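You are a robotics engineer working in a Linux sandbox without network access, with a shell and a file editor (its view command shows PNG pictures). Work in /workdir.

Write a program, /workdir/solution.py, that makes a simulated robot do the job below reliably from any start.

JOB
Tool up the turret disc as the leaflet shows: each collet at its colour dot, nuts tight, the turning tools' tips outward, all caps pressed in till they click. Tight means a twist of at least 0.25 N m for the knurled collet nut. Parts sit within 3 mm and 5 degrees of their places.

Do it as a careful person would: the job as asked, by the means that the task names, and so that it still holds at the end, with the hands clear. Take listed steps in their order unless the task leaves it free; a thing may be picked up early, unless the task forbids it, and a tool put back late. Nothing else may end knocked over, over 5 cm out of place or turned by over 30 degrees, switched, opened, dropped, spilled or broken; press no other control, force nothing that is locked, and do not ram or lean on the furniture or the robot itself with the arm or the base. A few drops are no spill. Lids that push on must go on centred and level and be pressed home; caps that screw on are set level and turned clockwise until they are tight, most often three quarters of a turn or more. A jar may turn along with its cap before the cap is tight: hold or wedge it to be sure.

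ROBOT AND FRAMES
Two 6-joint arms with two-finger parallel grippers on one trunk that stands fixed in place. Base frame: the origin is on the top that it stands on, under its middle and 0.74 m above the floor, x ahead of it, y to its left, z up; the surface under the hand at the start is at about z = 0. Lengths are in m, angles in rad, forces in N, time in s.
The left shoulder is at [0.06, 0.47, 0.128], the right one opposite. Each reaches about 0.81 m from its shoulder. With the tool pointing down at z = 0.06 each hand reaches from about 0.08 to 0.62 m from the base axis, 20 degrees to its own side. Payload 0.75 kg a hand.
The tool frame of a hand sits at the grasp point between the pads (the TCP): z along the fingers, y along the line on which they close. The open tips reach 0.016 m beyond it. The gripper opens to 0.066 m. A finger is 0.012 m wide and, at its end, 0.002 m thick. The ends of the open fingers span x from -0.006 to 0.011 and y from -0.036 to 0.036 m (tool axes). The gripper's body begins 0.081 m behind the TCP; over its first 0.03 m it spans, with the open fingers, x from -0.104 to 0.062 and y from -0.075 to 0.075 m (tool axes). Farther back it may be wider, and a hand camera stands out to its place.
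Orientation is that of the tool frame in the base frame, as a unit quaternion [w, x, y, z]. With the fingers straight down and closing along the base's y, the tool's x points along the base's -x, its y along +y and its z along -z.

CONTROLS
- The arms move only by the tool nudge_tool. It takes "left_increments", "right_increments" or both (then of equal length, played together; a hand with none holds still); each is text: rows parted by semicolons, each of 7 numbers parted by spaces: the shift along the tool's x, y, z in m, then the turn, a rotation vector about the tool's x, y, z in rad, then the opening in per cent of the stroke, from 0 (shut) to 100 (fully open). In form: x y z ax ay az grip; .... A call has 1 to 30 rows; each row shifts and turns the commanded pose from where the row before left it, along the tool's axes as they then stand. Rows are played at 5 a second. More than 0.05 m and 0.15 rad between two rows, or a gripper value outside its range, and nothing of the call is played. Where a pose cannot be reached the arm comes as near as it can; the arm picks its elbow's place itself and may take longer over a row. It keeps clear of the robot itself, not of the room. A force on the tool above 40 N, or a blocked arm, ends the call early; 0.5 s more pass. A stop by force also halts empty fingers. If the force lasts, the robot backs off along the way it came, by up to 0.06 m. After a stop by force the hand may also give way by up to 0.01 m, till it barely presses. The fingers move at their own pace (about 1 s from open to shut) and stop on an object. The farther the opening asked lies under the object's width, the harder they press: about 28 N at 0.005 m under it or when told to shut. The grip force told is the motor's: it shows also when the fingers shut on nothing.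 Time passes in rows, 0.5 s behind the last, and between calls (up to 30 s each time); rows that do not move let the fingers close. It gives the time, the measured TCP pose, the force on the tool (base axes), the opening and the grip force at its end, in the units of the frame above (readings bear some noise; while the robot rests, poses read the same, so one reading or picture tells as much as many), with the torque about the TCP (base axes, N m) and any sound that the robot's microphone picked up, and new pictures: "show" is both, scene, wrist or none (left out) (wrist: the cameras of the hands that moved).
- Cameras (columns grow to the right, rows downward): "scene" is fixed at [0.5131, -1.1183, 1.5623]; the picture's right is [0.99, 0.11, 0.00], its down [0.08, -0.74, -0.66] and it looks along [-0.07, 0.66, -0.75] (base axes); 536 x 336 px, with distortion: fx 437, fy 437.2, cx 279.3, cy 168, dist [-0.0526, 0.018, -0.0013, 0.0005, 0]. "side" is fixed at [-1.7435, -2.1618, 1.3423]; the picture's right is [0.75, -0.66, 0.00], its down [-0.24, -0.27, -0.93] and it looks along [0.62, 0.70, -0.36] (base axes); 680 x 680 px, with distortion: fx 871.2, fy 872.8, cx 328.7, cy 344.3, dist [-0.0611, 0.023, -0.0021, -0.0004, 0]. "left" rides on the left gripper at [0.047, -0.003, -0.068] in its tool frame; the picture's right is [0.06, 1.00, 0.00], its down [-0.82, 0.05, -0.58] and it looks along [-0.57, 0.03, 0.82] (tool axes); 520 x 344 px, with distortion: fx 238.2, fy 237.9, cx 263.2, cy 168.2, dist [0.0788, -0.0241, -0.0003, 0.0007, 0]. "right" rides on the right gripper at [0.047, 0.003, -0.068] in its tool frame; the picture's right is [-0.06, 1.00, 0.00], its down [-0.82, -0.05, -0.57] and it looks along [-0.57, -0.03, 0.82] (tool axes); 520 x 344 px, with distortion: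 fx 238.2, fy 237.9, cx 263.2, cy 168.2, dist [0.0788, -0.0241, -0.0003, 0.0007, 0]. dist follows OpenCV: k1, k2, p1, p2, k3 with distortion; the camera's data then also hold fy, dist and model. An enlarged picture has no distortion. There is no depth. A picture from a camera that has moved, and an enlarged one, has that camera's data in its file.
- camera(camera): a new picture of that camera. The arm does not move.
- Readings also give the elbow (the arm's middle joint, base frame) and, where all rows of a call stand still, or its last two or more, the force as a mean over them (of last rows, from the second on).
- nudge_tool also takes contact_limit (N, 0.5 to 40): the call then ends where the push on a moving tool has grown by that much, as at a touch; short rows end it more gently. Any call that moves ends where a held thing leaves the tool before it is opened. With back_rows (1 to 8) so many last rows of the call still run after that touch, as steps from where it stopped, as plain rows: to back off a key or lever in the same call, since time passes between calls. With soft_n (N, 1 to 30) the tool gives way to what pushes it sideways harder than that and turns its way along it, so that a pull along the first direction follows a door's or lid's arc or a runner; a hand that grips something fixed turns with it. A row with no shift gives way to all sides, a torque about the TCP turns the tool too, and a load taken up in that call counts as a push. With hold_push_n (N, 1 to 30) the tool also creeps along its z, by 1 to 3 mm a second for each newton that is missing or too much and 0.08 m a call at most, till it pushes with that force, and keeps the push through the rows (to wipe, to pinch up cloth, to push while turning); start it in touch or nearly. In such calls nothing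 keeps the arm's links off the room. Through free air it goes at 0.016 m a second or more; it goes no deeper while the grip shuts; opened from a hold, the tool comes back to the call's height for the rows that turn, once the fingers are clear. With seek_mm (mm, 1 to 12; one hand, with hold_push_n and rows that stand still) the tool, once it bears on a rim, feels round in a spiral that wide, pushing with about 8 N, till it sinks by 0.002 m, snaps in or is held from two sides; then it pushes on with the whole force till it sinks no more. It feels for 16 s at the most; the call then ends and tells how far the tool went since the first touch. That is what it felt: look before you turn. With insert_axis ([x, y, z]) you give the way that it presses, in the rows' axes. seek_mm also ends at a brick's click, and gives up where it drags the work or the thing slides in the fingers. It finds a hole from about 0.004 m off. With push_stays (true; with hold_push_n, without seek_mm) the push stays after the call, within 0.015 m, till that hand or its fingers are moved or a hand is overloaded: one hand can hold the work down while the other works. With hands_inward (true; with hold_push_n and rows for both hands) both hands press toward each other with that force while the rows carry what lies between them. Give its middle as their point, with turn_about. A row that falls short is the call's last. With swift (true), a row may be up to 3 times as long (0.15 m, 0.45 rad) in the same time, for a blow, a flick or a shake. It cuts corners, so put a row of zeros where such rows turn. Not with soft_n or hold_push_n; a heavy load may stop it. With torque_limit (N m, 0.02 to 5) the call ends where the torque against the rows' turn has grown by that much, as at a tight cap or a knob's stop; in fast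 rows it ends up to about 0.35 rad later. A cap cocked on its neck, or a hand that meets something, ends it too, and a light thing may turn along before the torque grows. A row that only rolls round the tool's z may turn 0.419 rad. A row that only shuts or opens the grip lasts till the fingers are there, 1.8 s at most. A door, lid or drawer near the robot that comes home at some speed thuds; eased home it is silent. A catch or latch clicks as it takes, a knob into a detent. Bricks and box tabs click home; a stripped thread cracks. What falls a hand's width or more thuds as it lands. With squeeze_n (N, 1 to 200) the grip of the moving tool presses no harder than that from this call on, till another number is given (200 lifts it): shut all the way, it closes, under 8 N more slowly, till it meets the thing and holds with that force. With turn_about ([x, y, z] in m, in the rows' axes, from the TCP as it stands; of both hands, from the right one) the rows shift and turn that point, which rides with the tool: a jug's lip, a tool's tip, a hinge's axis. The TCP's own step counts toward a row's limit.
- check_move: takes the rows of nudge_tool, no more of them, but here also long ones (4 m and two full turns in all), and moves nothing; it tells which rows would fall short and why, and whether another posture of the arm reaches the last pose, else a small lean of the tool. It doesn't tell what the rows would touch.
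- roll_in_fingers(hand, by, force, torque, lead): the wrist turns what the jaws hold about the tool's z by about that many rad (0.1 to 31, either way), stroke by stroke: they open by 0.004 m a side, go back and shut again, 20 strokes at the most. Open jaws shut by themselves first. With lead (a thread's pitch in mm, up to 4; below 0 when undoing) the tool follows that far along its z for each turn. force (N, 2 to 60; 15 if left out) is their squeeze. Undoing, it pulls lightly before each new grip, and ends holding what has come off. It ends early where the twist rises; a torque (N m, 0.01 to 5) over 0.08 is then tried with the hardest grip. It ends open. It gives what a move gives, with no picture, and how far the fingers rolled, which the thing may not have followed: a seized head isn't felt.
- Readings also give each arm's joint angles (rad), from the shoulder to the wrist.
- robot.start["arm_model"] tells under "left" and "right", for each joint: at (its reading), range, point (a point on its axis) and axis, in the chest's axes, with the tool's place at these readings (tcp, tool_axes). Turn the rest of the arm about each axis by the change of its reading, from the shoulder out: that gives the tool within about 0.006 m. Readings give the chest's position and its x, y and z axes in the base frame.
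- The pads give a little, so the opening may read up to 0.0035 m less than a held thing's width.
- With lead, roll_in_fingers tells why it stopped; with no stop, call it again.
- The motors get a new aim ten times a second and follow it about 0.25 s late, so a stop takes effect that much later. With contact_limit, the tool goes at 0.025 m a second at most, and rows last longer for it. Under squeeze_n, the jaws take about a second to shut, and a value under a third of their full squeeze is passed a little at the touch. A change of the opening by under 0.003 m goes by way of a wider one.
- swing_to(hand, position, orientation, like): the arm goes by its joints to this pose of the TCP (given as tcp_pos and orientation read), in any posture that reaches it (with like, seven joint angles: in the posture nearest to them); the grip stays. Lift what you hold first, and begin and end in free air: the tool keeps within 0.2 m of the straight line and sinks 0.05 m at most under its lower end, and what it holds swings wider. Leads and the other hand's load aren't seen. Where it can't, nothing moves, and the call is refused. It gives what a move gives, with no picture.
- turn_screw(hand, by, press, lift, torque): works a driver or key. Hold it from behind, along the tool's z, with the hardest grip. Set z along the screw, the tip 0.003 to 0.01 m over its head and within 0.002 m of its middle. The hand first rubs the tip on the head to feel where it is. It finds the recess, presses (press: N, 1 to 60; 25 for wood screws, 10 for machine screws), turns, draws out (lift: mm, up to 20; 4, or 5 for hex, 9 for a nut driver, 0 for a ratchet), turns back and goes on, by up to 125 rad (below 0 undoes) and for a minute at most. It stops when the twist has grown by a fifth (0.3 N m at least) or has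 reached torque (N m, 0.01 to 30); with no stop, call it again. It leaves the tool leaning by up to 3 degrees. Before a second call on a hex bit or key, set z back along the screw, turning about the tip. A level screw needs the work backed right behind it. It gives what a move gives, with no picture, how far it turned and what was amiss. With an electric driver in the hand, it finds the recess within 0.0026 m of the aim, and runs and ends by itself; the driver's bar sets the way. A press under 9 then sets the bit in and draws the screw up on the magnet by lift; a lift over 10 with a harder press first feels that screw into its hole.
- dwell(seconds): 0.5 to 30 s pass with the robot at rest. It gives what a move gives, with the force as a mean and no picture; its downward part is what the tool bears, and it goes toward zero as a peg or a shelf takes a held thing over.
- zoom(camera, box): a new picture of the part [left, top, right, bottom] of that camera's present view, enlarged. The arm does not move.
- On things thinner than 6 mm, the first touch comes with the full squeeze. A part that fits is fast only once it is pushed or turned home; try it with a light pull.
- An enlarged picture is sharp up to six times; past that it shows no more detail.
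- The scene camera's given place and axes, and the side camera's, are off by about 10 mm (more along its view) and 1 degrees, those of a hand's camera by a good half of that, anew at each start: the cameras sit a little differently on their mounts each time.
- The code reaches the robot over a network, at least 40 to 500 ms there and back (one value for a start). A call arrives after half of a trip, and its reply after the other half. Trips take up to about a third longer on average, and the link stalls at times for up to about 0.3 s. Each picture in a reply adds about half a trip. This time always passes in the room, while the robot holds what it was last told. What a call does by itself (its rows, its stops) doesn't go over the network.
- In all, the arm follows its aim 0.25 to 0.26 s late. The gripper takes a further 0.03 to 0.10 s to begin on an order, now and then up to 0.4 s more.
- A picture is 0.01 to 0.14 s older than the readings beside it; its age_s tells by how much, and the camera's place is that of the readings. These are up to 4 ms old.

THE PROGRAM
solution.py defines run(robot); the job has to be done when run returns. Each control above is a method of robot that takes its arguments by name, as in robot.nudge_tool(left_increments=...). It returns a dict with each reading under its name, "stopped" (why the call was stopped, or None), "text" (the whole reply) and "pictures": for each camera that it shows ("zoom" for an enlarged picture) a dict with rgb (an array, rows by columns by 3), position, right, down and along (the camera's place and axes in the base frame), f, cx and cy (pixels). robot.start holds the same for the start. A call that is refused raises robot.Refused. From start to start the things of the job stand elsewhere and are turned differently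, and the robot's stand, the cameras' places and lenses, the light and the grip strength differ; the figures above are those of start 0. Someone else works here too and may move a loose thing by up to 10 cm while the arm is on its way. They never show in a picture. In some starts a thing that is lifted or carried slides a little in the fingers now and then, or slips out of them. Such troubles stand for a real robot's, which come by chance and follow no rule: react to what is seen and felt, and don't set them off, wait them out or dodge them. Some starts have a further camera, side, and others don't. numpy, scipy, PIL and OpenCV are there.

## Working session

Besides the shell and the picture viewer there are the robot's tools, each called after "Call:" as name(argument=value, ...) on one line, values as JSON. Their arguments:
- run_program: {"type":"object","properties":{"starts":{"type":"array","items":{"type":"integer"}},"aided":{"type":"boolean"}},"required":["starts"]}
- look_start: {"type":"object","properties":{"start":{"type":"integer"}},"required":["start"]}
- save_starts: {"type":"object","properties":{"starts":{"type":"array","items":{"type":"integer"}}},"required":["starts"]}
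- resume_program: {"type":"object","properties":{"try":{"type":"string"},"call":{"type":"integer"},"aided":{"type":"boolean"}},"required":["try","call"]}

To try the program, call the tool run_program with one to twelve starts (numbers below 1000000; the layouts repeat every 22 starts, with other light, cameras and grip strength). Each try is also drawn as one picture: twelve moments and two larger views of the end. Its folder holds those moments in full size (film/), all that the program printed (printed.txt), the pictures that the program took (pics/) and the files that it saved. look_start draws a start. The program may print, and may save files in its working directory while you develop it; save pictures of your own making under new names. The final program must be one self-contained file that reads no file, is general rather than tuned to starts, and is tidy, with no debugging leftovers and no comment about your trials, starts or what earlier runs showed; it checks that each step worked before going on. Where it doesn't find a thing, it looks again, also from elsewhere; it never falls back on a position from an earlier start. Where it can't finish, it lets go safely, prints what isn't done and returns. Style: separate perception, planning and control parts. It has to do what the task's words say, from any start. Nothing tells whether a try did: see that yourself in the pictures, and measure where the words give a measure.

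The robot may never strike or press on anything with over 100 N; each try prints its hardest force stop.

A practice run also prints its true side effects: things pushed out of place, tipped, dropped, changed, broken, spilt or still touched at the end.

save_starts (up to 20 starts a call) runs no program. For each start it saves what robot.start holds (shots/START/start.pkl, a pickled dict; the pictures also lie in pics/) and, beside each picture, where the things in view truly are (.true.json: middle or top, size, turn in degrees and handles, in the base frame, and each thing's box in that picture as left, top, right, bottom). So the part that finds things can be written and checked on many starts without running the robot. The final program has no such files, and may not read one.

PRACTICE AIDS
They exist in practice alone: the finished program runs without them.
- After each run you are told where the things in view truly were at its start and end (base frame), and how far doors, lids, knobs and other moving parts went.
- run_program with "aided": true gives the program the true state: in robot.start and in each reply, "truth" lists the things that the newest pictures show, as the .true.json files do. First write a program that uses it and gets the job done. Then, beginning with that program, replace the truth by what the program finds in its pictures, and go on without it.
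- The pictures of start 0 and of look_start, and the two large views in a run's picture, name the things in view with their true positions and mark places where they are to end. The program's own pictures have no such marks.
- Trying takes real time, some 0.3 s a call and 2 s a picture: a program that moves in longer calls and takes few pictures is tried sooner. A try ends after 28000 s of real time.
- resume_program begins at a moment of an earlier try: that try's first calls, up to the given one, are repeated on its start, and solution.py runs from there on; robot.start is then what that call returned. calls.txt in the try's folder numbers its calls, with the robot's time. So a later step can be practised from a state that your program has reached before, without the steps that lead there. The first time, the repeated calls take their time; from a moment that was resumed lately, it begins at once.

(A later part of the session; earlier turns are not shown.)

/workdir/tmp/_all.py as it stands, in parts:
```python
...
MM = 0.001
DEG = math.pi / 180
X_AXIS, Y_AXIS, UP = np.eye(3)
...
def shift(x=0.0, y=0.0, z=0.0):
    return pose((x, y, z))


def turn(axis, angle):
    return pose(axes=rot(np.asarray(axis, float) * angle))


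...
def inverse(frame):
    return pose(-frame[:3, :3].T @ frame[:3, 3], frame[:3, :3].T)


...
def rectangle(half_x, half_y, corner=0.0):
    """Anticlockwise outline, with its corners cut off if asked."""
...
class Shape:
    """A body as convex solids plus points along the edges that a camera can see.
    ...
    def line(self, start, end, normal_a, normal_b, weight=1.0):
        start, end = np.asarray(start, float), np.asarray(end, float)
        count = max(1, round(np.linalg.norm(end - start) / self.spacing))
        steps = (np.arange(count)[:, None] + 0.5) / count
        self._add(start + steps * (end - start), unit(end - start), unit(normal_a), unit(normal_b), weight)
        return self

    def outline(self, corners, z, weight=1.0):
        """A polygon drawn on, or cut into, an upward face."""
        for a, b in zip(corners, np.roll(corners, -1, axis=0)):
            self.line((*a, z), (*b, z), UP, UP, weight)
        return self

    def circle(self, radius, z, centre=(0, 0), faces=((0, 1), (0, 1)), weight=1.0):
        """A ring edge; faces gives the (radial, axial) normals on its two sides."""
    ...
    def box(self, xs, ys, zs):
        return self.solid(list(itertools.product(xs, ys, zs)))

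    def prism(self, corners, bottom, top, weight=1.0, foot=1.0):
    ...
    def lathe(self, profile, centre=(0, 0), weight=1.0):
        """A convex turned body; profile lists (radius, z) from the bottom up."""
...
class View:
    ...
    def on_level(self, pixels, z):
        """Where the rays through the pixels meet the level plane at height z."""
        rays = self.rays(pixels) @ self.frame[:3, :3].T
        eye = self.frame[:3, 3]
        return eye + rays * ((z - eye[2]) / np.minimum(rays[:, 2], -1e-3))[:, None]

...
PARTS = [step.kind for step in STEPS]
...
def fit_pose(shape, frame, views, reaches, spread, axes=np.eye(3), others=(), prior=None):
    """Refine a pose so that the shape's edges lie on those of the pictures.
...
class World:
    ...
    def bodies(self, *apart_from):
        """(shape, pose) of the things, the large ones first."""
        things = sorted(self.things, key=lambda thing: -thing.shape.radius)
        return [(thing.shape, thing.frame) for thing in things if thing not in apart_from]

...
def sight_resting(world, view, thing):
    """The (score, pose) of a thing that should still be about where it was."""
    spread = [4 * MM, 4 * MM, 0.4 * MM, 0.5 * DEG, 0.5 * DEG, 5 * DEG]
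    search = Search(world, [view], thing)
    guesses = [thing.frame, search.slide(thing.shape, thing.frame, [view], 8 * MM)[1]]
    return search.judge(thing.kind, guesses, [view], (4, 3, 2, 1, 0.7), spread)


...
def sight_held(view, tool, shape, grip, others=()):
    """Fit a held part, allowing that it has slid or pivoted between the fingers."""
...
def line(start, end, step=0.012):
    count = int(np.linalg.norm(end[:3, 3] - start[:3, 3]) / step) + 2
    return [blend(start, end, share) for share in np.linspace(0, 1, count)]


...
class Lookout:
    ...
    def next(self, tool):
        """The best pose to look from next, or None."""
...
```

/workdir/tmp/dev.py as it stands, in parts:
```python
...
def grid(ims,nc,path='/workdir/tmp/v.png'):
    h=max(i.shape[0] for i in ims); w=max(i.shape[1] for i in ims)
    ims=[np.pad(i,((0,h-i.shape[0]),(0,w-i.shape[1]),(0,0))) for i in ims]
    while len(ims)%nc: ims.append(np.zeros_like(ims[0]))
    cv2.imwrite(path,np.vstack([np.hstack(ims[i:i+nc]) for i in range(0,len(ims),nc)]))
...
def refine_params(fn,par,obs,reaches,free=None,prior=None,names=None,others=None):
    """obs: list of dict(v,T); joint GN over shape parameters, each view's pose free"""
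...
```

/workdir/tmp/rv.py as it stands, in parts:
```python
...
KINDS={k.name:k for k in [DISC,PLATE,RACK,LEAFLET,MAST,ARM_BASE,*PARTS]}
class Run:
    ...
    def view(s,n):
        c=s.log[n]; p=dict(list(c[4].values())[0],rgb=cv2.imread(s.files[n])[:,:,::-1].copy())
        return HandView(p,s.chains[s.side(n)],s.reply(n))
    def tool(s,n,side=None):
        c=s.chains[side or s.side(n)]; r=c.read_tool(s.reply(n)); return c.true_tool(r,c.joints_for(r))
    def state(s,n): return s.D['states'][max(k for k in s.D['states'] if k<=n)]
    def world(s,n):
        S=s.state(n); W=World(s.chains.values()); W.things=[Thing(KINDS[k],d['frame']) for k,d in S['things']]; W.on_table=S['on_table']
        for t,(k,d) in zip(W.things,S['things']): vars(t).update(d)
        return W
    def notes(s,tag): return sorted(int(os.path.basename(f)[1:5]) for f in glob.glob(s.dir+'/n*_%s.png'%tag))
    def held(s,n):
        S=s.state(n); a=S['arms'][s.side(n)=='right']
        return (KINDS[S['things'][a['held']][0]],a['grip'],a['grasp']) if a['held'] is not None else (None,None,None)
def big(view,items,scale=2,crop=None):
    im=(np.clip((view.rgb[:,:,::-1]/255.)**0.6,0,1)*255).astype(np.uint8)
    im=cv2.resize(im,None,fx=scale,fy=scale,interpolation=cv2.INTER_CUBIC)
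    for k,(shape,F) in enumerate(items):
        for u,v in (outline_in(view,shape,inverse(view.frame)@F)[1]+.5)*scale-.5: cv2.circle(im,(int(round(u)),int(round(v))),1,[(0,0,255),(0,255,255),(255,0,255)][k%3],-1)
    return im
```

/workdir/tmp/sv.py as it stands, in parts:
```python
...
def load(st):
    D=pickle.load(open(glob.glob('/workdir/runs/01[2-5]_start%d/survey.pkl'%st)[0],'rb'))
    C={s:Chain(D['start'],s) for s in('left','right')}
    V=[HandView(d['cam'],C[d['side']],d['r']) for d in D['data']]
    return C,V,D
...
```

View /workdir/tmp/v.png

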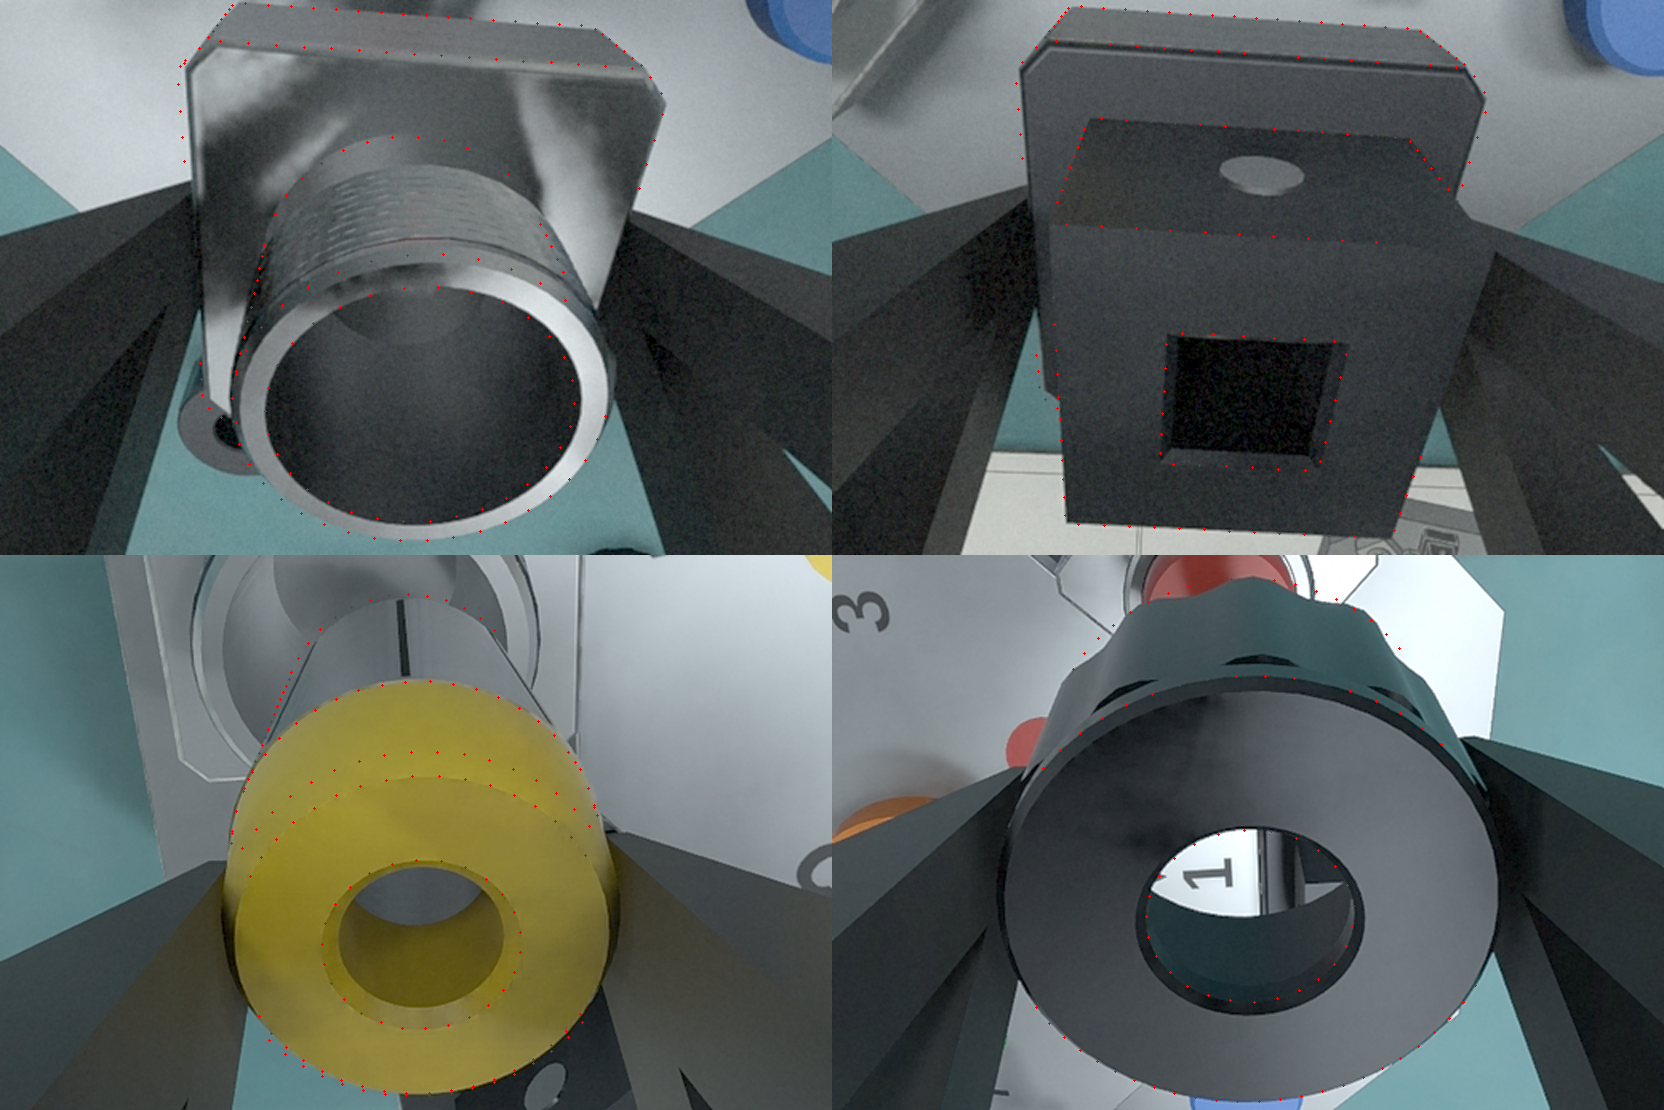

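```bash
cd /workdir; cat > tmp/t21.py <<'E'
exec(open('/workdir/tmp/rv.py').read())
OBS={}
for name in ['020_start111','020_start112']:
    R=Run(name)
    for n in R.notes('held'):
        if n not in R.files or R.state(n)['tag'] not in('ins','set','over'): continue
        k,g,_=R.held(n)
        if k is None: continue
        v=R.view(n); f=sight_held(v,R.tool(n),k.shape,g)
        OBS.setdefault(k.name,[]).append(dict(v=v,T=inverse(v.frame)@f.frame,tag='%s:%d held'%(name[-3:],n),k=1.,sup=f.support))
    for n in R.notes('pre')[:40]:
        W=R.world(n); v=R.view(n); c=v.on_level([[v.width/2,v.height/2]],0.04)[0]
        t=min((t for t in W.things if t.kind in PARTS and not t.fitted),key=lambda t:np.linalg.norm(t.middle-c))
        s,F=sight_resting(W,v,t)
        if s>.45: OBS.setdefault(t.kind.name,[]).append(dict(v=v,T=inverse(v.frame)@F,tag='%s:%d pre'%(name[-3:],n),k=1.,sup=s,others=[(s_,inverse(v.frame)@f_) for s_,f_ in W.bodies(t)]))
for k,o in OBS.items(): print(k,[(x['tag'],round(x['sup'],2)) for x in o])
for o in sum(OBS.values(),[]):
    o['others']=[(next(k for k in KINDS.values() if k.shape is s).name,f) for s,f in o.get('others',())]
    o['v'].chain=None
pickle.dump(OBS,open('tmp/obs.pkl','wb'))
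E
python tmp/t21.py
```

```text
orange cap [('111:127 held', np.float64(0.65)), ('111:136 held', np.float64(0.61)), ('111:114 pre', 0.8), ('112:338 held', np.float64(0.6)), ('112:347 held', np.float64(0.61)), ('112:323 pre', 0.81)]
blue cap [('111:154 held', np.float64(0.63)), ('111:163 held', np.float64(0.32)), ('111:210 held', np.float64(0.58)), ('111:217 held', np.float64(0.67)), ('111:234 held', np.float64(0.62)), ('111:241 held', np.float64(0.51)), ('111:143 pre', 0.78), ('111:170 pre', 0.84), ('111:224 pre', 0.83), ('112:363 held', np.float64(0.66)), ('112:384 held', np.float64(0.73)), ('112:393 held', np.float64(0.17)), ('112:414 held', np.float64(0.59)), ('112:423 held', np.float64(0.69)), ('112:523 held', np.float64(0.63)), ('112:544 held', np.float64(0.75)), ('112:567 held', np.float64(0.72)), ('112:575 held', np.float64(0.43)), ('112:354 pre', 0.85), ('112:400 pre', 0.83), ('112:430 pre', 0.66), ('112:456 pre', 0.67), ('112:484 pre', 0.65)]
collet holder [('111:263 held', np.float64(0.28)), ('111:272 held', np.float64(0.24)), ('111:293 held', np.float64(0.32)), ('111:299 held', np.float64(0.27)), ('111:320 held', np.float64(0.37)), ('111:328 held', np.float64(0.31)), ('111:249 pre', 0.51), ('111:280 pre', 0.57), ('111:306 pre', 0.55), ('112:593 held', np.float64(0.32)), ('112:602 held', np.float64(0.25)), ('112:623 held', np.float64(0.33)), ('112:632 held', np.float64(0.32)), ('112:654 held', np.float64(0.34)), ('112:661 held', np.float64(0.44)), ('112:581 pre', 0.54), ('112:609 pre', 0.58), ('112:640 pre', 0.52)]
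turning holder [('111:349 held', np.float64(0.53)), ('111:356 held', np.float64(0.44)), ('111:376 held', np.float64(0.62)), ('111:381 held', np.float64(0.6)), ('111:336 pre', 0.66), ('111:363 pre', 0.73), ('112:677 held', np.float64(0.47)), ('112:684 held', np.float64(0.24)), ('112:705 held', np.float64(0.59)), ('112:711 held', np.float64(0.45)), ('112:668 pre', 0.77), ('112:691 pre', 0.62)]
red collet [('111:403 held', np.float64(0.58)), ('111:409 held', np.float64(0.25)), ('111:389 pre', 0.68), ('112:980 held', np.float64(0.54)), ('112:986 held', np.float64(0.4))]
yellow collet [('111:431 held', np.float64(0.57)), ('111:437 held', np.float64(0.44)), ('111:416 pre', 0.68), ('112:1009 held', np.float64(0.62)), ('112:1018 held', np.float64(0.5)), ('112:994 pre', 0.7)]
green collet [('111:457 held', np.float64(0.64)), ('111:464 held', np.float64(0.49)), ('111:444 pre', 0.65), ('112:1040 held', np.float64(0.67)), ('112:1064 held', np.float64(0.5)), ('112:1070 held', np.float64(0.43)), ('112:1025 pre', 0.64)]
spot drill [('111:482 held', np.float64(0.82)), ('111:490 held', np.float64(0.2)), ('111:470 pre', 0.52), ('112:2881 held', np.float64(0.83)), ('112:2891 held', np.float64(0.18)), ('112:2628 pre', 0.45), ('112:2867 pre', 0.51)]
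twist drill [('111:510 held', np.float64(0.63)), ('111:520 held', np.float64(0.17)), ('111:497 pre', 0.67), ('112:2911 held', np.float64(0.58)), ('112:2916 held', np.float64(0.21)), ('112:2897 pre', 0.63)]
reamer [('111:539 held', np.float64(0.78)), ('111:549 held', np.float64(0.27)), ('111:526 pre', 0.67), ('112:2939 held', np.float64(0.37)), ('112:2946 held', np.float64(0.37))]
nut [('111:573 held', np.float64(0.49)), ('111:583 held', np.float64(0.4)), ('111:623 held', np.float64(0.42)), ('111:630 held', np.float64(0.33)), ('111:666 held', np.float64(0.71)), ('111:674 held', np.float64(0.26)), ('111:558 pre', 0.6), ('111:608 pre', 0.64), ('111:655 pre', 0.8), ('112:2971 held', np.float64(0.54)), ('112:2978 held', np.float64(0.55)), ('112:3013 held', np.float64(0.6)), ('112:3019 held', np.float64(0.25)), ('112:3059 held', np.float64(0.5)), ('112:3065 held', np.float64(0.26)), ('112:2953 pre', 0.67), ('112:3002 pre', 0.72), ('112:3047 pre', 0.65)]
facing tool [('111:707 held', np.float64(0.43)), ('111:717 held', np.float64(0.43)), ('111:697 pre', 0.62), ('112:3108 held', np.float64(0.66)), ('112:2925 pre', 0.46), ('112:3093 pre', 0.63)]
threading tool [('111:734 held', np.float64(0.33)), ('111:758 held', np.float64(0.65)), ('111:768 held', np.float64(0.54)), ('111:724 pre', 0.53)]
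```

```bash
cd /workdir; cat > tmp/t22.py <<'E'
exec(open('/workdir/tmp/rv.py').read())
OBS=pickle.load(open('tmp/obs.pkl','rb'))
for o in sum(OBS.values(),[]): o['others']=[(KINDS[k].shape,f) for k,f in o['others']]
def show(obs,S,n=6,sc=1.0):
    grid([big(o['v'],[(S,o['v'].frame@o['T'])],sc) for o in obs[:n]],3)
def ch(p):
    r,top,ch,rt,bore,fl,fb,cc,neck=p
    s=Shape(2.5).lathe([(9,0),(9,32)],weight=.5).prism(rectangle(23,23,cc),fb,fl)
    s.lathe([(r,fl),(r,top-ch),(rt,top)]).circle(bore,top); return s
if __name__=='__main__':
    obs=OBS['collet holder']
    p=refine_params(ch,[15.4,74,1,14.6,12.7,50,32,2.8,0],obs,[8,8,6,6,5,4,4,3,3,3],free=[0,1,2,3,4,5,7],names='r top ch rt bore fl fb cc n'.split())
    show([obs[i] for i in(0,2,4,6,7,13)],ch(p))
E
python tmp/t22.py
```

```text
r=15.85 top=74.10 ch=1.45 rt=15.24 bore=13.15 fl=49.71 fb=32.00 cc=2.47 n=0.00 rms 0.43
```

View /workdir/tmp/v.png

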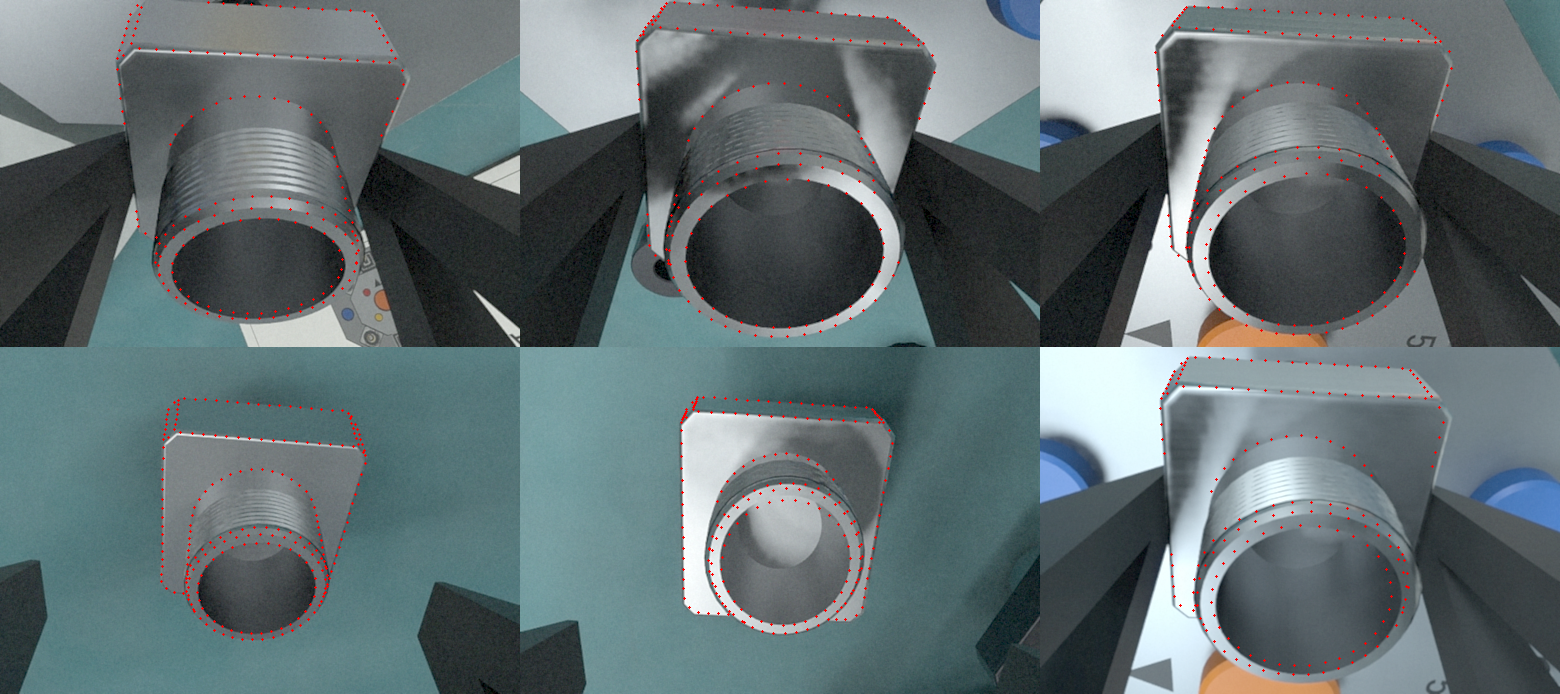

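```bash
cd /workdir; cat > tmp/t23.py <<'E'
__name__='x'; exec(open('/workdir/tmp/t22.py').read())
def refit(obs,S):
    for o in obs:
        v=o['v']; F=v.frame@o['T']
        fits=[fit_pose(S,shift(*d)@F,[v],np.array([2,1.4,1,.7,.5,.4])*MM,[3*MM]*3+[2*DEG]*3,others=[(s,v.frame@f) for s,f in o['others']]) for d in np.vstack([np.zeros(3),np.eye(3),-np.eye(3),2*np.eye(3),-2*np.eye(3)])*1.2*MM]
        f=max(fits,key=lambda f:f.support); o['T']=inverse(v.frame)@f.frame; o['sup']=f.support
    print([round(float(o['sup']),2) for o in obs])
import sys
if sys.argv[1]=='ch':
    obs=OBS['collet holder']; p=[16,74,1,15,13,50,32,2.5,0]
    for it in range(3):
        refit(obs,ch(p))
        p=refine_params(ch,p,obs,[4,3,3,3],free=[0,1,2,3,4,5,7],names='r top ch rt bore fl fb cc n'.split())
    show([obs[i] for i in(0,2,4,6,7,13)],ch(p))
E
python tmp/t23.py ch
```

```text
[0.55, 0.33, 0.45, 0.44, 0.49, 0.5, 0.44, 0.51, 0.47, 0.58, 0.5, 0.49, 0.32, 0.57, 0.53, 0.5, 0.51, 0.48]
r=15.98 top=74.34 ch=0.98 rt=15.10 bore=13.03 fl=50.17 fb=32.00 cc=2.45 n=0.00 rms 0.36
[0.59, 0.33, 0.52, 0.48, 0.51, 0.58, 0.46, 0.53, 0.47, 0.59, 0.53, 0.55, 0.45, 0.61, 0.57, 0.54, 0.55, 0.51]
r=15.99 top=74.50 ch=0.97 rt=15.12 bore=13.04 fl=50.30 fb=32.00 cc=2.43 n=0.00 rms 0.35
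[0.6, 0.33, 0.53, 0.48, 0.51, 0.58, 0.46, 0.53, 0.46, 0.57, 0.52, 0.56, 0.44, 0.62, 0.58, 0.54, 0.56, 0.52]
r=15.99 top=74.60 ch=0.98 rt=15.12 bore=13.05 fl=50.37 fb=32.00 cc=2.42 n=0.00 rms 0.35
```

View /workdir/tmp/v.png

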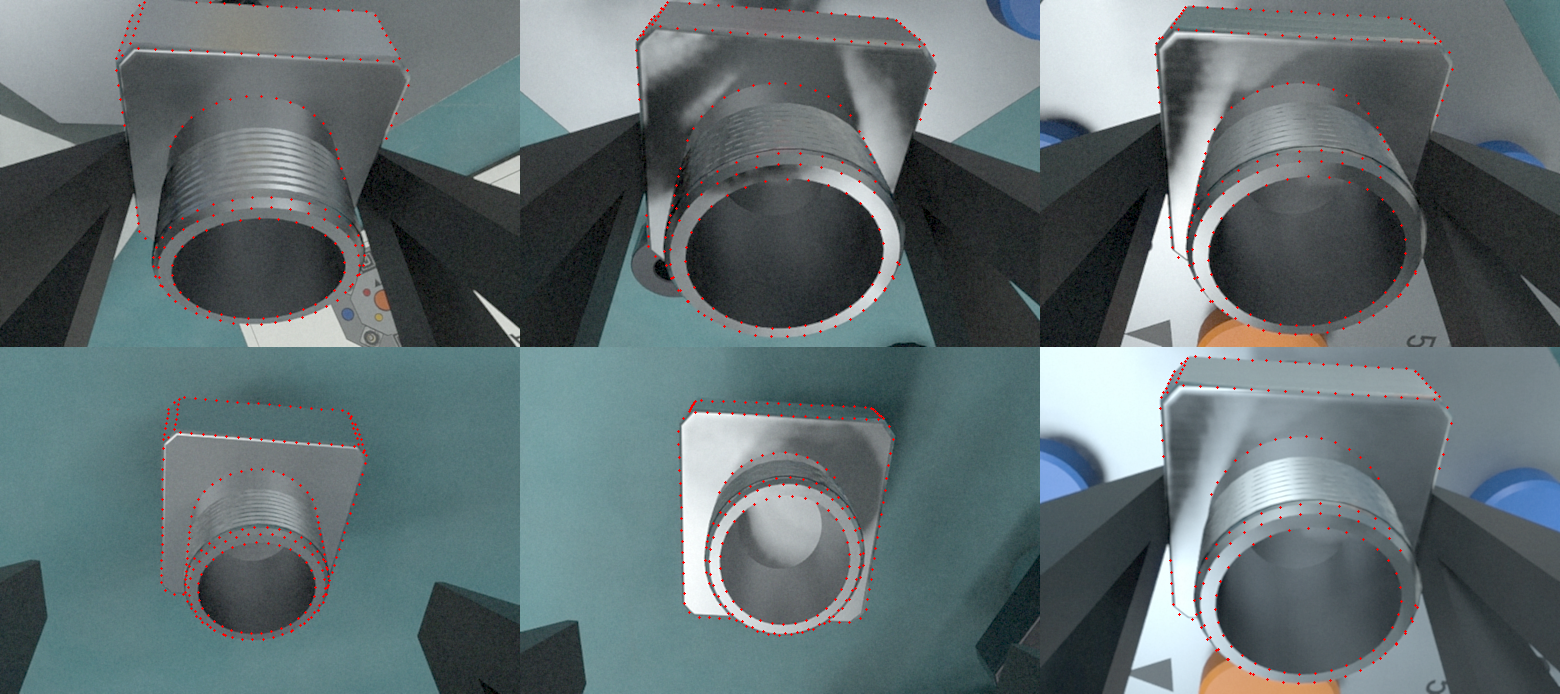

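```bash
cd /workdir; cat > tmp/t24.py <<'E'
import sys; sys.argv=['','']
exec(open('/workdir/tmp/t23.py').read())
ims=[]
def go(name,fn,p,names,free,obs=None,pick=(0,)):
    obs=obs or [o for o in OBS[name] if o['sup']>.38]; names=names.split(); print(name)
    for it in range(2):
        refit(obs,fn(p)); p=refine_params(fn,p,obs,[6,4,3,3,3],free=[names.index(n) for n in free.split()],names=names)
    ims.extend(big(obs[i]['v'],[(fn(p),obs[i]['v'].frame@obs[i]['T'])],1) for i in pick)
def col(p):
    r0,z1,r,top,ch,rt,m=p
    return Shape(1.5).lathe([(r0,0),(r,z1)],weight=.5).lathe([(r,z1),(r,top-ch),(rt,top)]).circle(m,top)
for c,m in(('red',5.1),('yellow',6.1),('green',7.1)): go(c+' collet',col,[9.8,23.8,12.5,35,1,11.5,m],'r0 z1 r top ch rt m','r0 z1 top ch rt m')
def cap(p):
    stem,neck,head,top,b,rt=p; return Shape(2).lathe([(stem,0),(stem,neck)]).lathe([(head,neck),(head,top-b),(rt,top)])
go('blue cap',cap,[9,13.5,16,24,1.5,14.5],'stem neck head top b rt','stem neck b rt top')
go('orange cap',cap,[19.9,10.4,26,22.8,2,24],'stem neck head top b rt','top b rt')
def th(p):
    cc,fl,h,top,m=p; return Shape(2.5).lathe([(9,0),(9,32)],weight=.5).prism(rectangle(23,23,cc),32,fl).prism(rectangle(h,h),fl,top).outline(rectangle(m,m),top)
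go('turning holder',th,[2.5,50,16,74,7.2],'cc fl h top m','cc fl h top m')
def nut(p):
    r,rt,top,ch,m=p; return Shape(2).lathe([(r,0),(r,top-ch),(rt,top)]).circle(m,top)
go('nut',nut,[20.5,19.5,26,1,9],'r rt top ch m','rt top ch m',pick=(0,2,4))
grid(ims,3)
E
python tmp/t24.py
```

```text
red collet
[0.64, 0.55, 0.52, 0.54]
r0=9.35 z1=23.39 r=12.50 top=34.53 ch=1.45 rt=11.55 m=5.17 rms 0.32
[0.67, 0.6, 0.66, 0.57]
r0=9.33 z1=23.26 r=12.50 top=34.43 ch=1.79 rt=11.59 m=5.19 rms 0.32
yellow collet
[0.54, 0.53, 0.5, 0.6, 0.65, 0.48]
r0=9.68 z1=22.69 r=12.50 top=33.81 ch=1.89 rt=11.58 m=6.19 rms 0.31
[0.65, 0.61, 0.61, 0.72, 0.75, 0.62]
r0=9.79 z1=22.37 r=12.50 top=33.49 ch=2.11 rt=11.57 m=6.18 rms 0.30
green collet
[0.62, 0.66, 0.57, 0.66, 0.46, 0.44, 0.48]
r0=9.39 z1=23.55 r=12.50 top=34.76 ch=1.57 rt=11.55 m=7.17 rms 0.36
[0.78, 0.7, 0.66, 0.68, 0.57, 0.54, 0.55]
r0=9.52 z1=22.35 r=12.50 top=33.70 ch=1.83 rt=11.57 m=7.18 rms 0.33
blue cap
[0.62, 0.6, 0.66, 0.6, 0.54, 0.76, 0.77, 0.79, 0.65, 0.73, 0.65, 0.74, 0.67, 0.77, 0.75, 0.72, 0.82, 0.8, 0.48, 0.51, 0.47]
stem=8.80 neck=13.56 head=16.00 top=24.20 b=1.58 rt=14.50 rms 0.24
[0.62, 0.6, 0.66, 0.61, 0.55, 0.77, 0.77, 0.79, 0.66, 0.75, 0.66, 0.74, 0.71, 0.78, 0.75, 0.73, 0.83, 0.8, 0.57, 0.58, 0.51]
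stem=8.79 neck=13.56 head=16.00 top=24.21 b=1.58 rt=14.50 rms 0.24
orange cap
[0.61, 0.61, 0.71, 0.57, 0.56, 0.66]
stem=19.90 neck=10.40 head=26.00 top=22.82 b=2.23 rt=24.05 rms 0.27
[0.62, 0.6, 0.78, 0.64, 0.66, 0.75]
stem=19.90 neck=10.40 head=26.00 top=22.81 b=2.23 rt=24.05 rms 0.27
turning holder
[0.5, 0.49, 0.59, 0.61, 0.54, 0.6, 0.48, 0.65, 0.65, 0.57, 0.47]
cc=2.62 fl=49.92 h=16.06 top=74.40 m=7.25 rms 0.32
[0.52, 0.44, 0.64, 0.64, 0.57, 0.57, 0.53, 0.64, 0.63, 0.69, 0.54]
cc=2.62 fl=49.88 h=16.09 top=74.62 m=7.26 rms 0.32
nut
[0.34, 0.34, 0.48, 0.54, 0.43, 0.45, 0.54, 0.41, 0.41, 0.49, 0.42, 0.52, 0.46, 0.46]
r=20.50 rt=19.73 top=26.39 ch=0.93 m=9.22 rms 0.34
[0.46, 0.46, 0.58, 0.73, 0.59, 0.66, 0.75, 0.5, 0.54, 0.58, 0.61, 0.63, 0.65, 0.64]
r=20.50 rt=19.73 top=26.40 ch=0.92 m=9.23 rms 0.32
```

View /workdir/tmp/v.png

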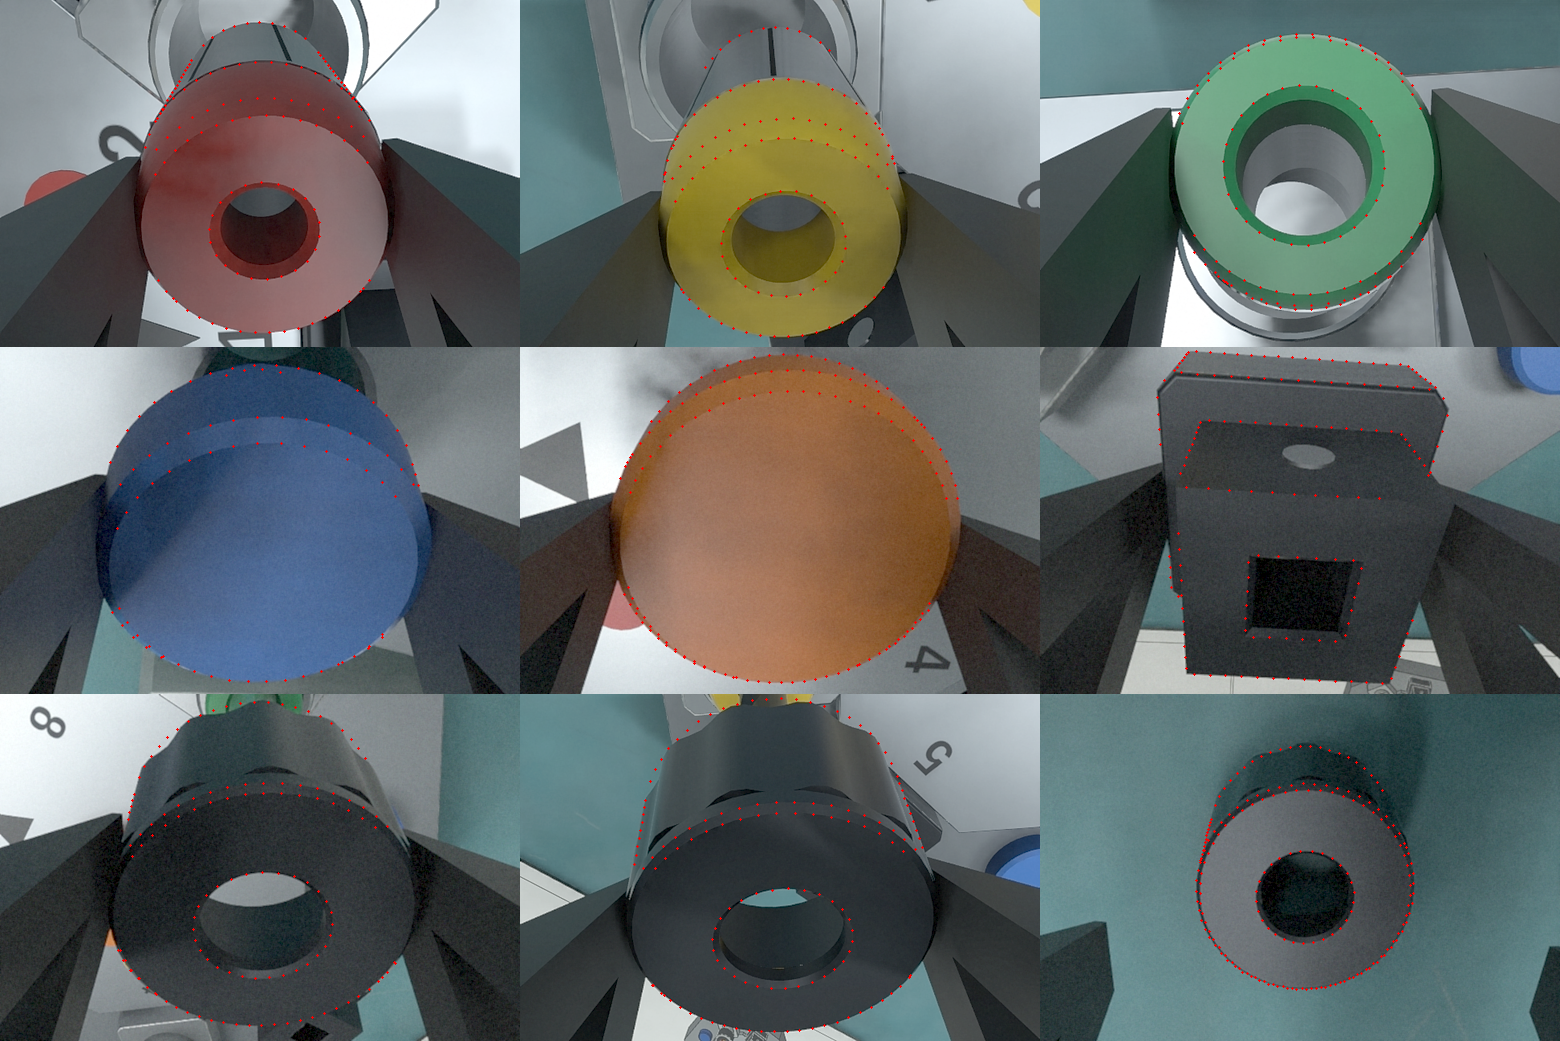

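```bash
cd /workdir; python - <<'E'
import json,glob
seen={}
for f in glob.glob('shots/0/pics/*.true.json'):
    d=json.load(open(f))
    for t in (d if isinstance(d,list) else d['things']): seen[t['name']]=t
for n,t in seen.items(): print(n,{k:v for k,v in t.items() if k not in('name','box')})
E
cat > tmp/t25.py <<'E'
__name__='x'; exec(open('/workdir/tmp/t22.py').read())
ims=[]
for k in('facing tool','threading tool'):
    for o in OBS[k]:
        if o['tag'] in('112:2925 pre','111:717 held'): continue
        ims.append(big(o['v'],[(KINDS[k].shape,o['v'].frame@o['T'])],1.05)); cv2.putText(ims[-1],o['tag'],(3,14),0,.5,(0,255,255))
grid(ims,3)
E
python tmp/t25.py
```

```text
collet holder {'centre': [0.226, 0.214, 0.037], 'size': [0.046, 0.046, 0.074], 'yaw': -161.0, 'tilt': 0, 'foot_top_z': [0.0, 0.074]}
red collet {'centre': [0.386, -0.119, 0.038], 'size': [0.025, 0.025, 0.035], 'yaw': -90.0, 'tilt': 0, 'foot_top_z': [0.02, 0.055]}
gold spot drill {'centre': [0.452, -0.098, 0.037], 'size': [0.008, 0.008, 0.066], 'yaw': -90.0, 'tilt': 0, 'foot_top_z': [0.004, 0.07]}
yellow collet {'centre': [0.386, -0.194, 0.038], 'size': [0.025, 0.025, 0.035], 'yaw': -90.0, 'tilt': 0, 'foot_top_z': [0.02, 0.055]}
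black twist drill {'centre': [0.452, -0.146, 0.042], 'size': [0.01, 0.01, 0.076], 'yaw': -90.0, 'tilt': 0, 'foot_top_z': [0.004, 0.08]}
green collet {'centre': [0.386, -0.269, 0.038], 'size': [0.025, 0.025, 0.035], 'yaw': -90.0, 'tilt': 0, 'foot_top_z': [0.02, 0.055]}
silver reamer {'centre': [0.452, -0.194, 0.041], 'size': [0.012, 0.012, 0.074], 'yaw': -90.0, 'tilt': 0, 'foot_top_z': [0.004, 0.078]}
turning holder {'centre': [0.532, 0.228, 0.037], 'size': [0.046, 0.046, 0.074], 'yaw': -162.0, 'tilt': 0, 'foot_top_z': [0.0, 0.074]}
black facing tool {'centre': [0.443, -0.242, 0.039], 'size': [0.012, 0.029, 0.07], 'yaw': -90.0, 'tilt': 0, 'foot_top_z': [0.004, 0.074]}
silver threading tool {'centre': [0.444, -0.29, 0.039], 'size': [0.012, 0.028, 0.07], 'yaw': -90.0, 'tilt': 0, 'foot_top_z': [0.004, 0.074]}
knurled collet nut {'centre': [0.248, -0.215, 0.013], 'size': [0.042, 0.042, 0.026], 'yaw': 95.0, 'tilt': 0, 'foot_top_z': [0.0, 0.026]}
```

View /workdir/tmp/v.png

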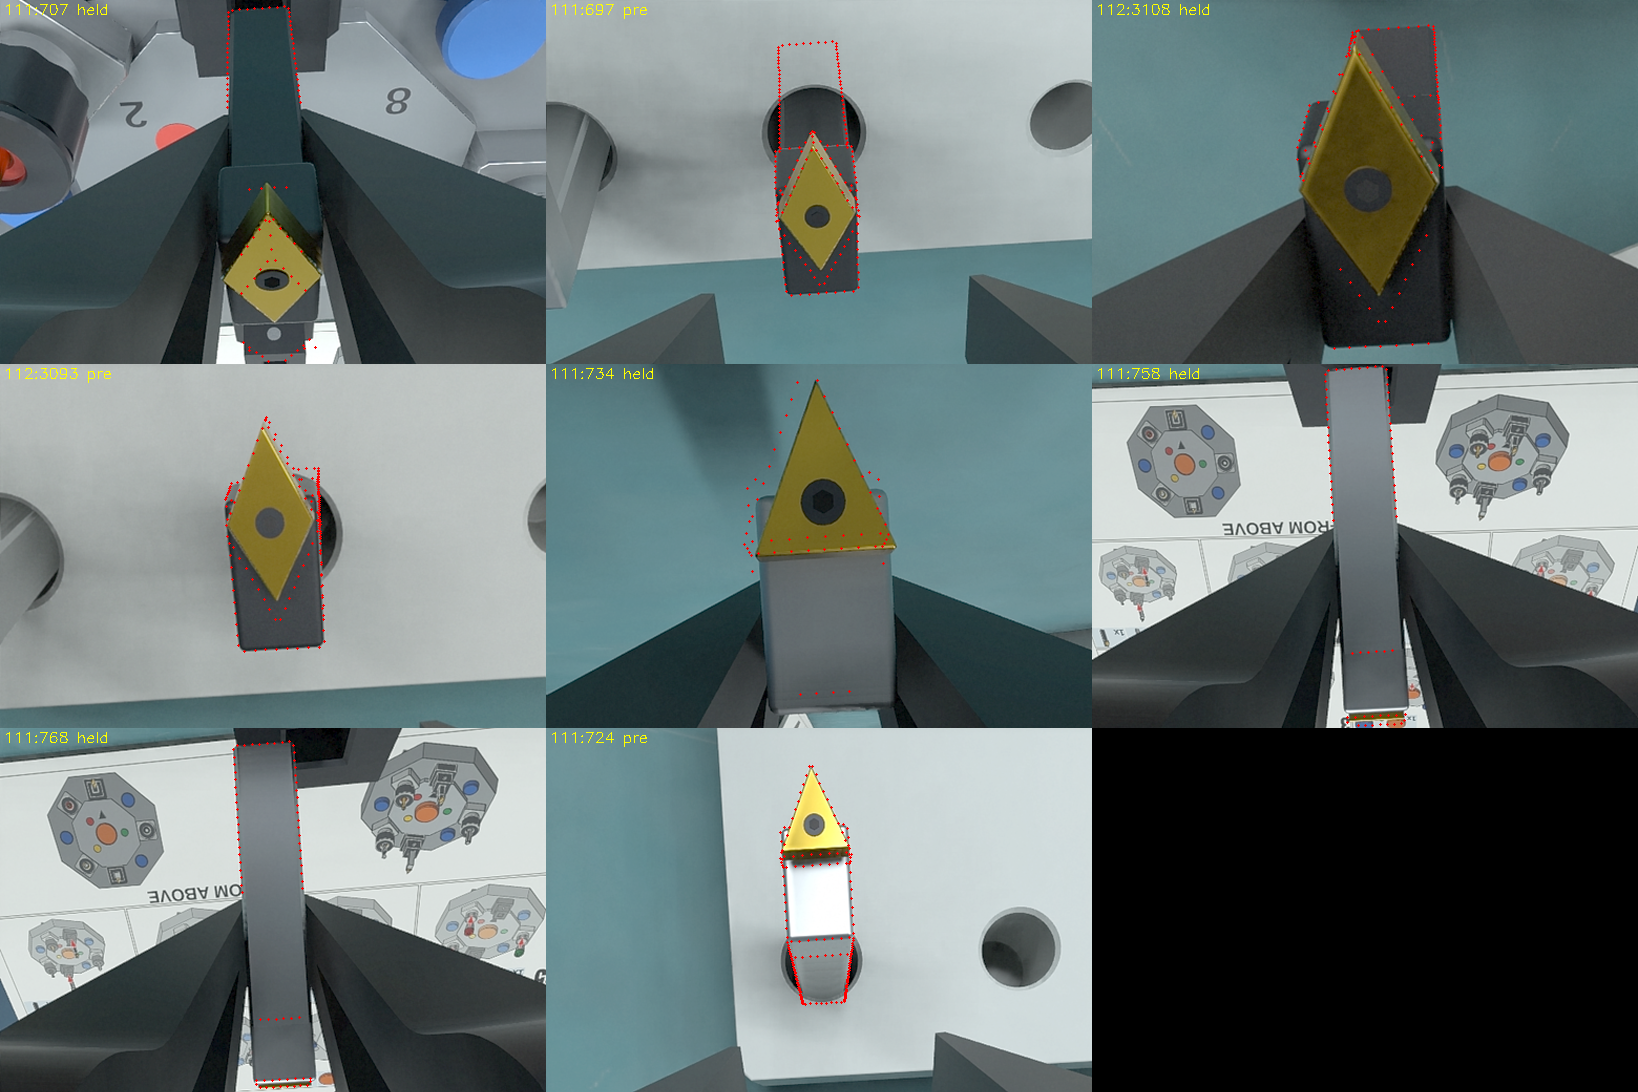

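```bash
cd /workdir; cat > tmp/t26.py <<'E'
import sys; sys.argv=['','']
exec(open('/workdir/tmp/t23.py').read())
def tool(w,hb,hx,ht,insert,sx,top=70):
    s=Shape(1.5)
    side=[(-w,0),(w,0),(w,hb),(hx,hb),(hx,ht),(-w,ht)]
    N=[-UP,X_AXIS,-UP,X_AXIS,UP,-X_AXIS]
    for i,(a,b) in enumerate(zip(side,side[1:]+side[:1])):
        for y in(w,-w): s.line((a[0],y,a[1]),(b[0],y,b[1]),N[i],Y_AXIS*y)
        s.line((a[0],-w,a[1]),(a[0],w,a[1]),N[i-1],N[i])
    s.box((-w,w),(-w,w),(0,ht)).box((0,hx),(-w,w),(hb,ht))
    return s.prism(insert,ht,top).circle(2.3,top,(sx,0))
fac=lambda p: tool(p[0],p[1],p[2],p[3],[(p[4],0),(p[5],p[6]),(p[7],0),(p[5],-p[6])],p[8])
thr=lambda p: tool(p[0],p[1],p[2],p[3],[(p[4],0),(p[5],p[6]),(p[5],-p[6])],p[7])
ims=[]
def refit2(obs,S):
    for o in obs:
        v=o['v']; F=v.frame@o['T']
        fits=[fit_pose(S,F@shift(*d)@turn(Y_AXIS,a*DEG),[v],np.array([2,1.4,1,.7,.5,.4])*MM,[4*MM]*3+[3*DEG]*3,others=[(s,v.frame@f) for s,f in o['others']]) for d in np.array([(0,0,0),(0,0,3),(0,0,-3),(2,0,0),(-2,0,0),(0,0,6),(0,0,-6)])*MM for a in(0,3,-3)]
        f=max(fits,key=lambda f:f.support); o['T']=inverse(v.frame)@f.frame; o['sup']=f.support
    print([round(float(o['sup']),2) for o in obs])
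for k,fn,p,names in(('facing tool',fac,[6,54,14,65.5,22.7,12,6,1.5,12],'w hb hx ht tip mx my back sx'),('threading tool',thr,[6,54,14,65.5,22,7,6,12],'w hb hx ht tip bx by sx')):
    obs=[o for o in OBS[k] if o['tag'] not in('112:2925 pre',)]
    for it in range(3):
        refit2(obs,fn(p)); p=refine_params(fn,p,obs,[8,6,4,3,3],free=range(1,len(p)),names=names.split())
    ims+=[big(o['v'],[(fn(p),o['v'].frame@o['T'])],1.05) for o in obs]
grid(ims,3)
E
python tmp/t26.py
```

```text
[0.46, 0.39, 0.53, 0.52, 0.52]
w=6.00 hb=53.97 hx=13.84 ht=65.95 tip=23.02 mx=11.77 my=5.91 back=1.94 sx=11.68 rms 0.39
[0.59, 0.47, 0.56, 0.57, 0.51]
w=6.00 hb=53.86 hx=13.66 ht=66.00 tip=23.12 mx=12.01 my=5.61 back=1.85 sx=11.48 rms 0.36
[0.65, 0.51, 0.68, 0.65, 0.58]
w=6.00 hb=53.65 hx=13.54 ht=65.96 tip=23.14 mx=11.94 my=5.59 back=1.90 sx=11.42 rms 0.34
[0.51, 0.85, 0.88, 0.64]
w=6.00 hb=54.00 hx=13.31 ht=65.32 tip=21.47 bx=6.97 by=5.90 sx=11.73 rms 0.25
[0.6, 0.88, 0.89, 0.66]
w=6.00 hb=54.00 hx=13.29 ht=65.08 tip=21.29 bx=7.10 by=5.88 sx=11.63 rms 0.22
[0.63, 0.88, 0.9, 0.73]
w=6.00 hb=54.00 hx=13.21 ht=65.49 tip=21.39 bx=7.37 by=5.91 sx=11.87 rms 0.21
```

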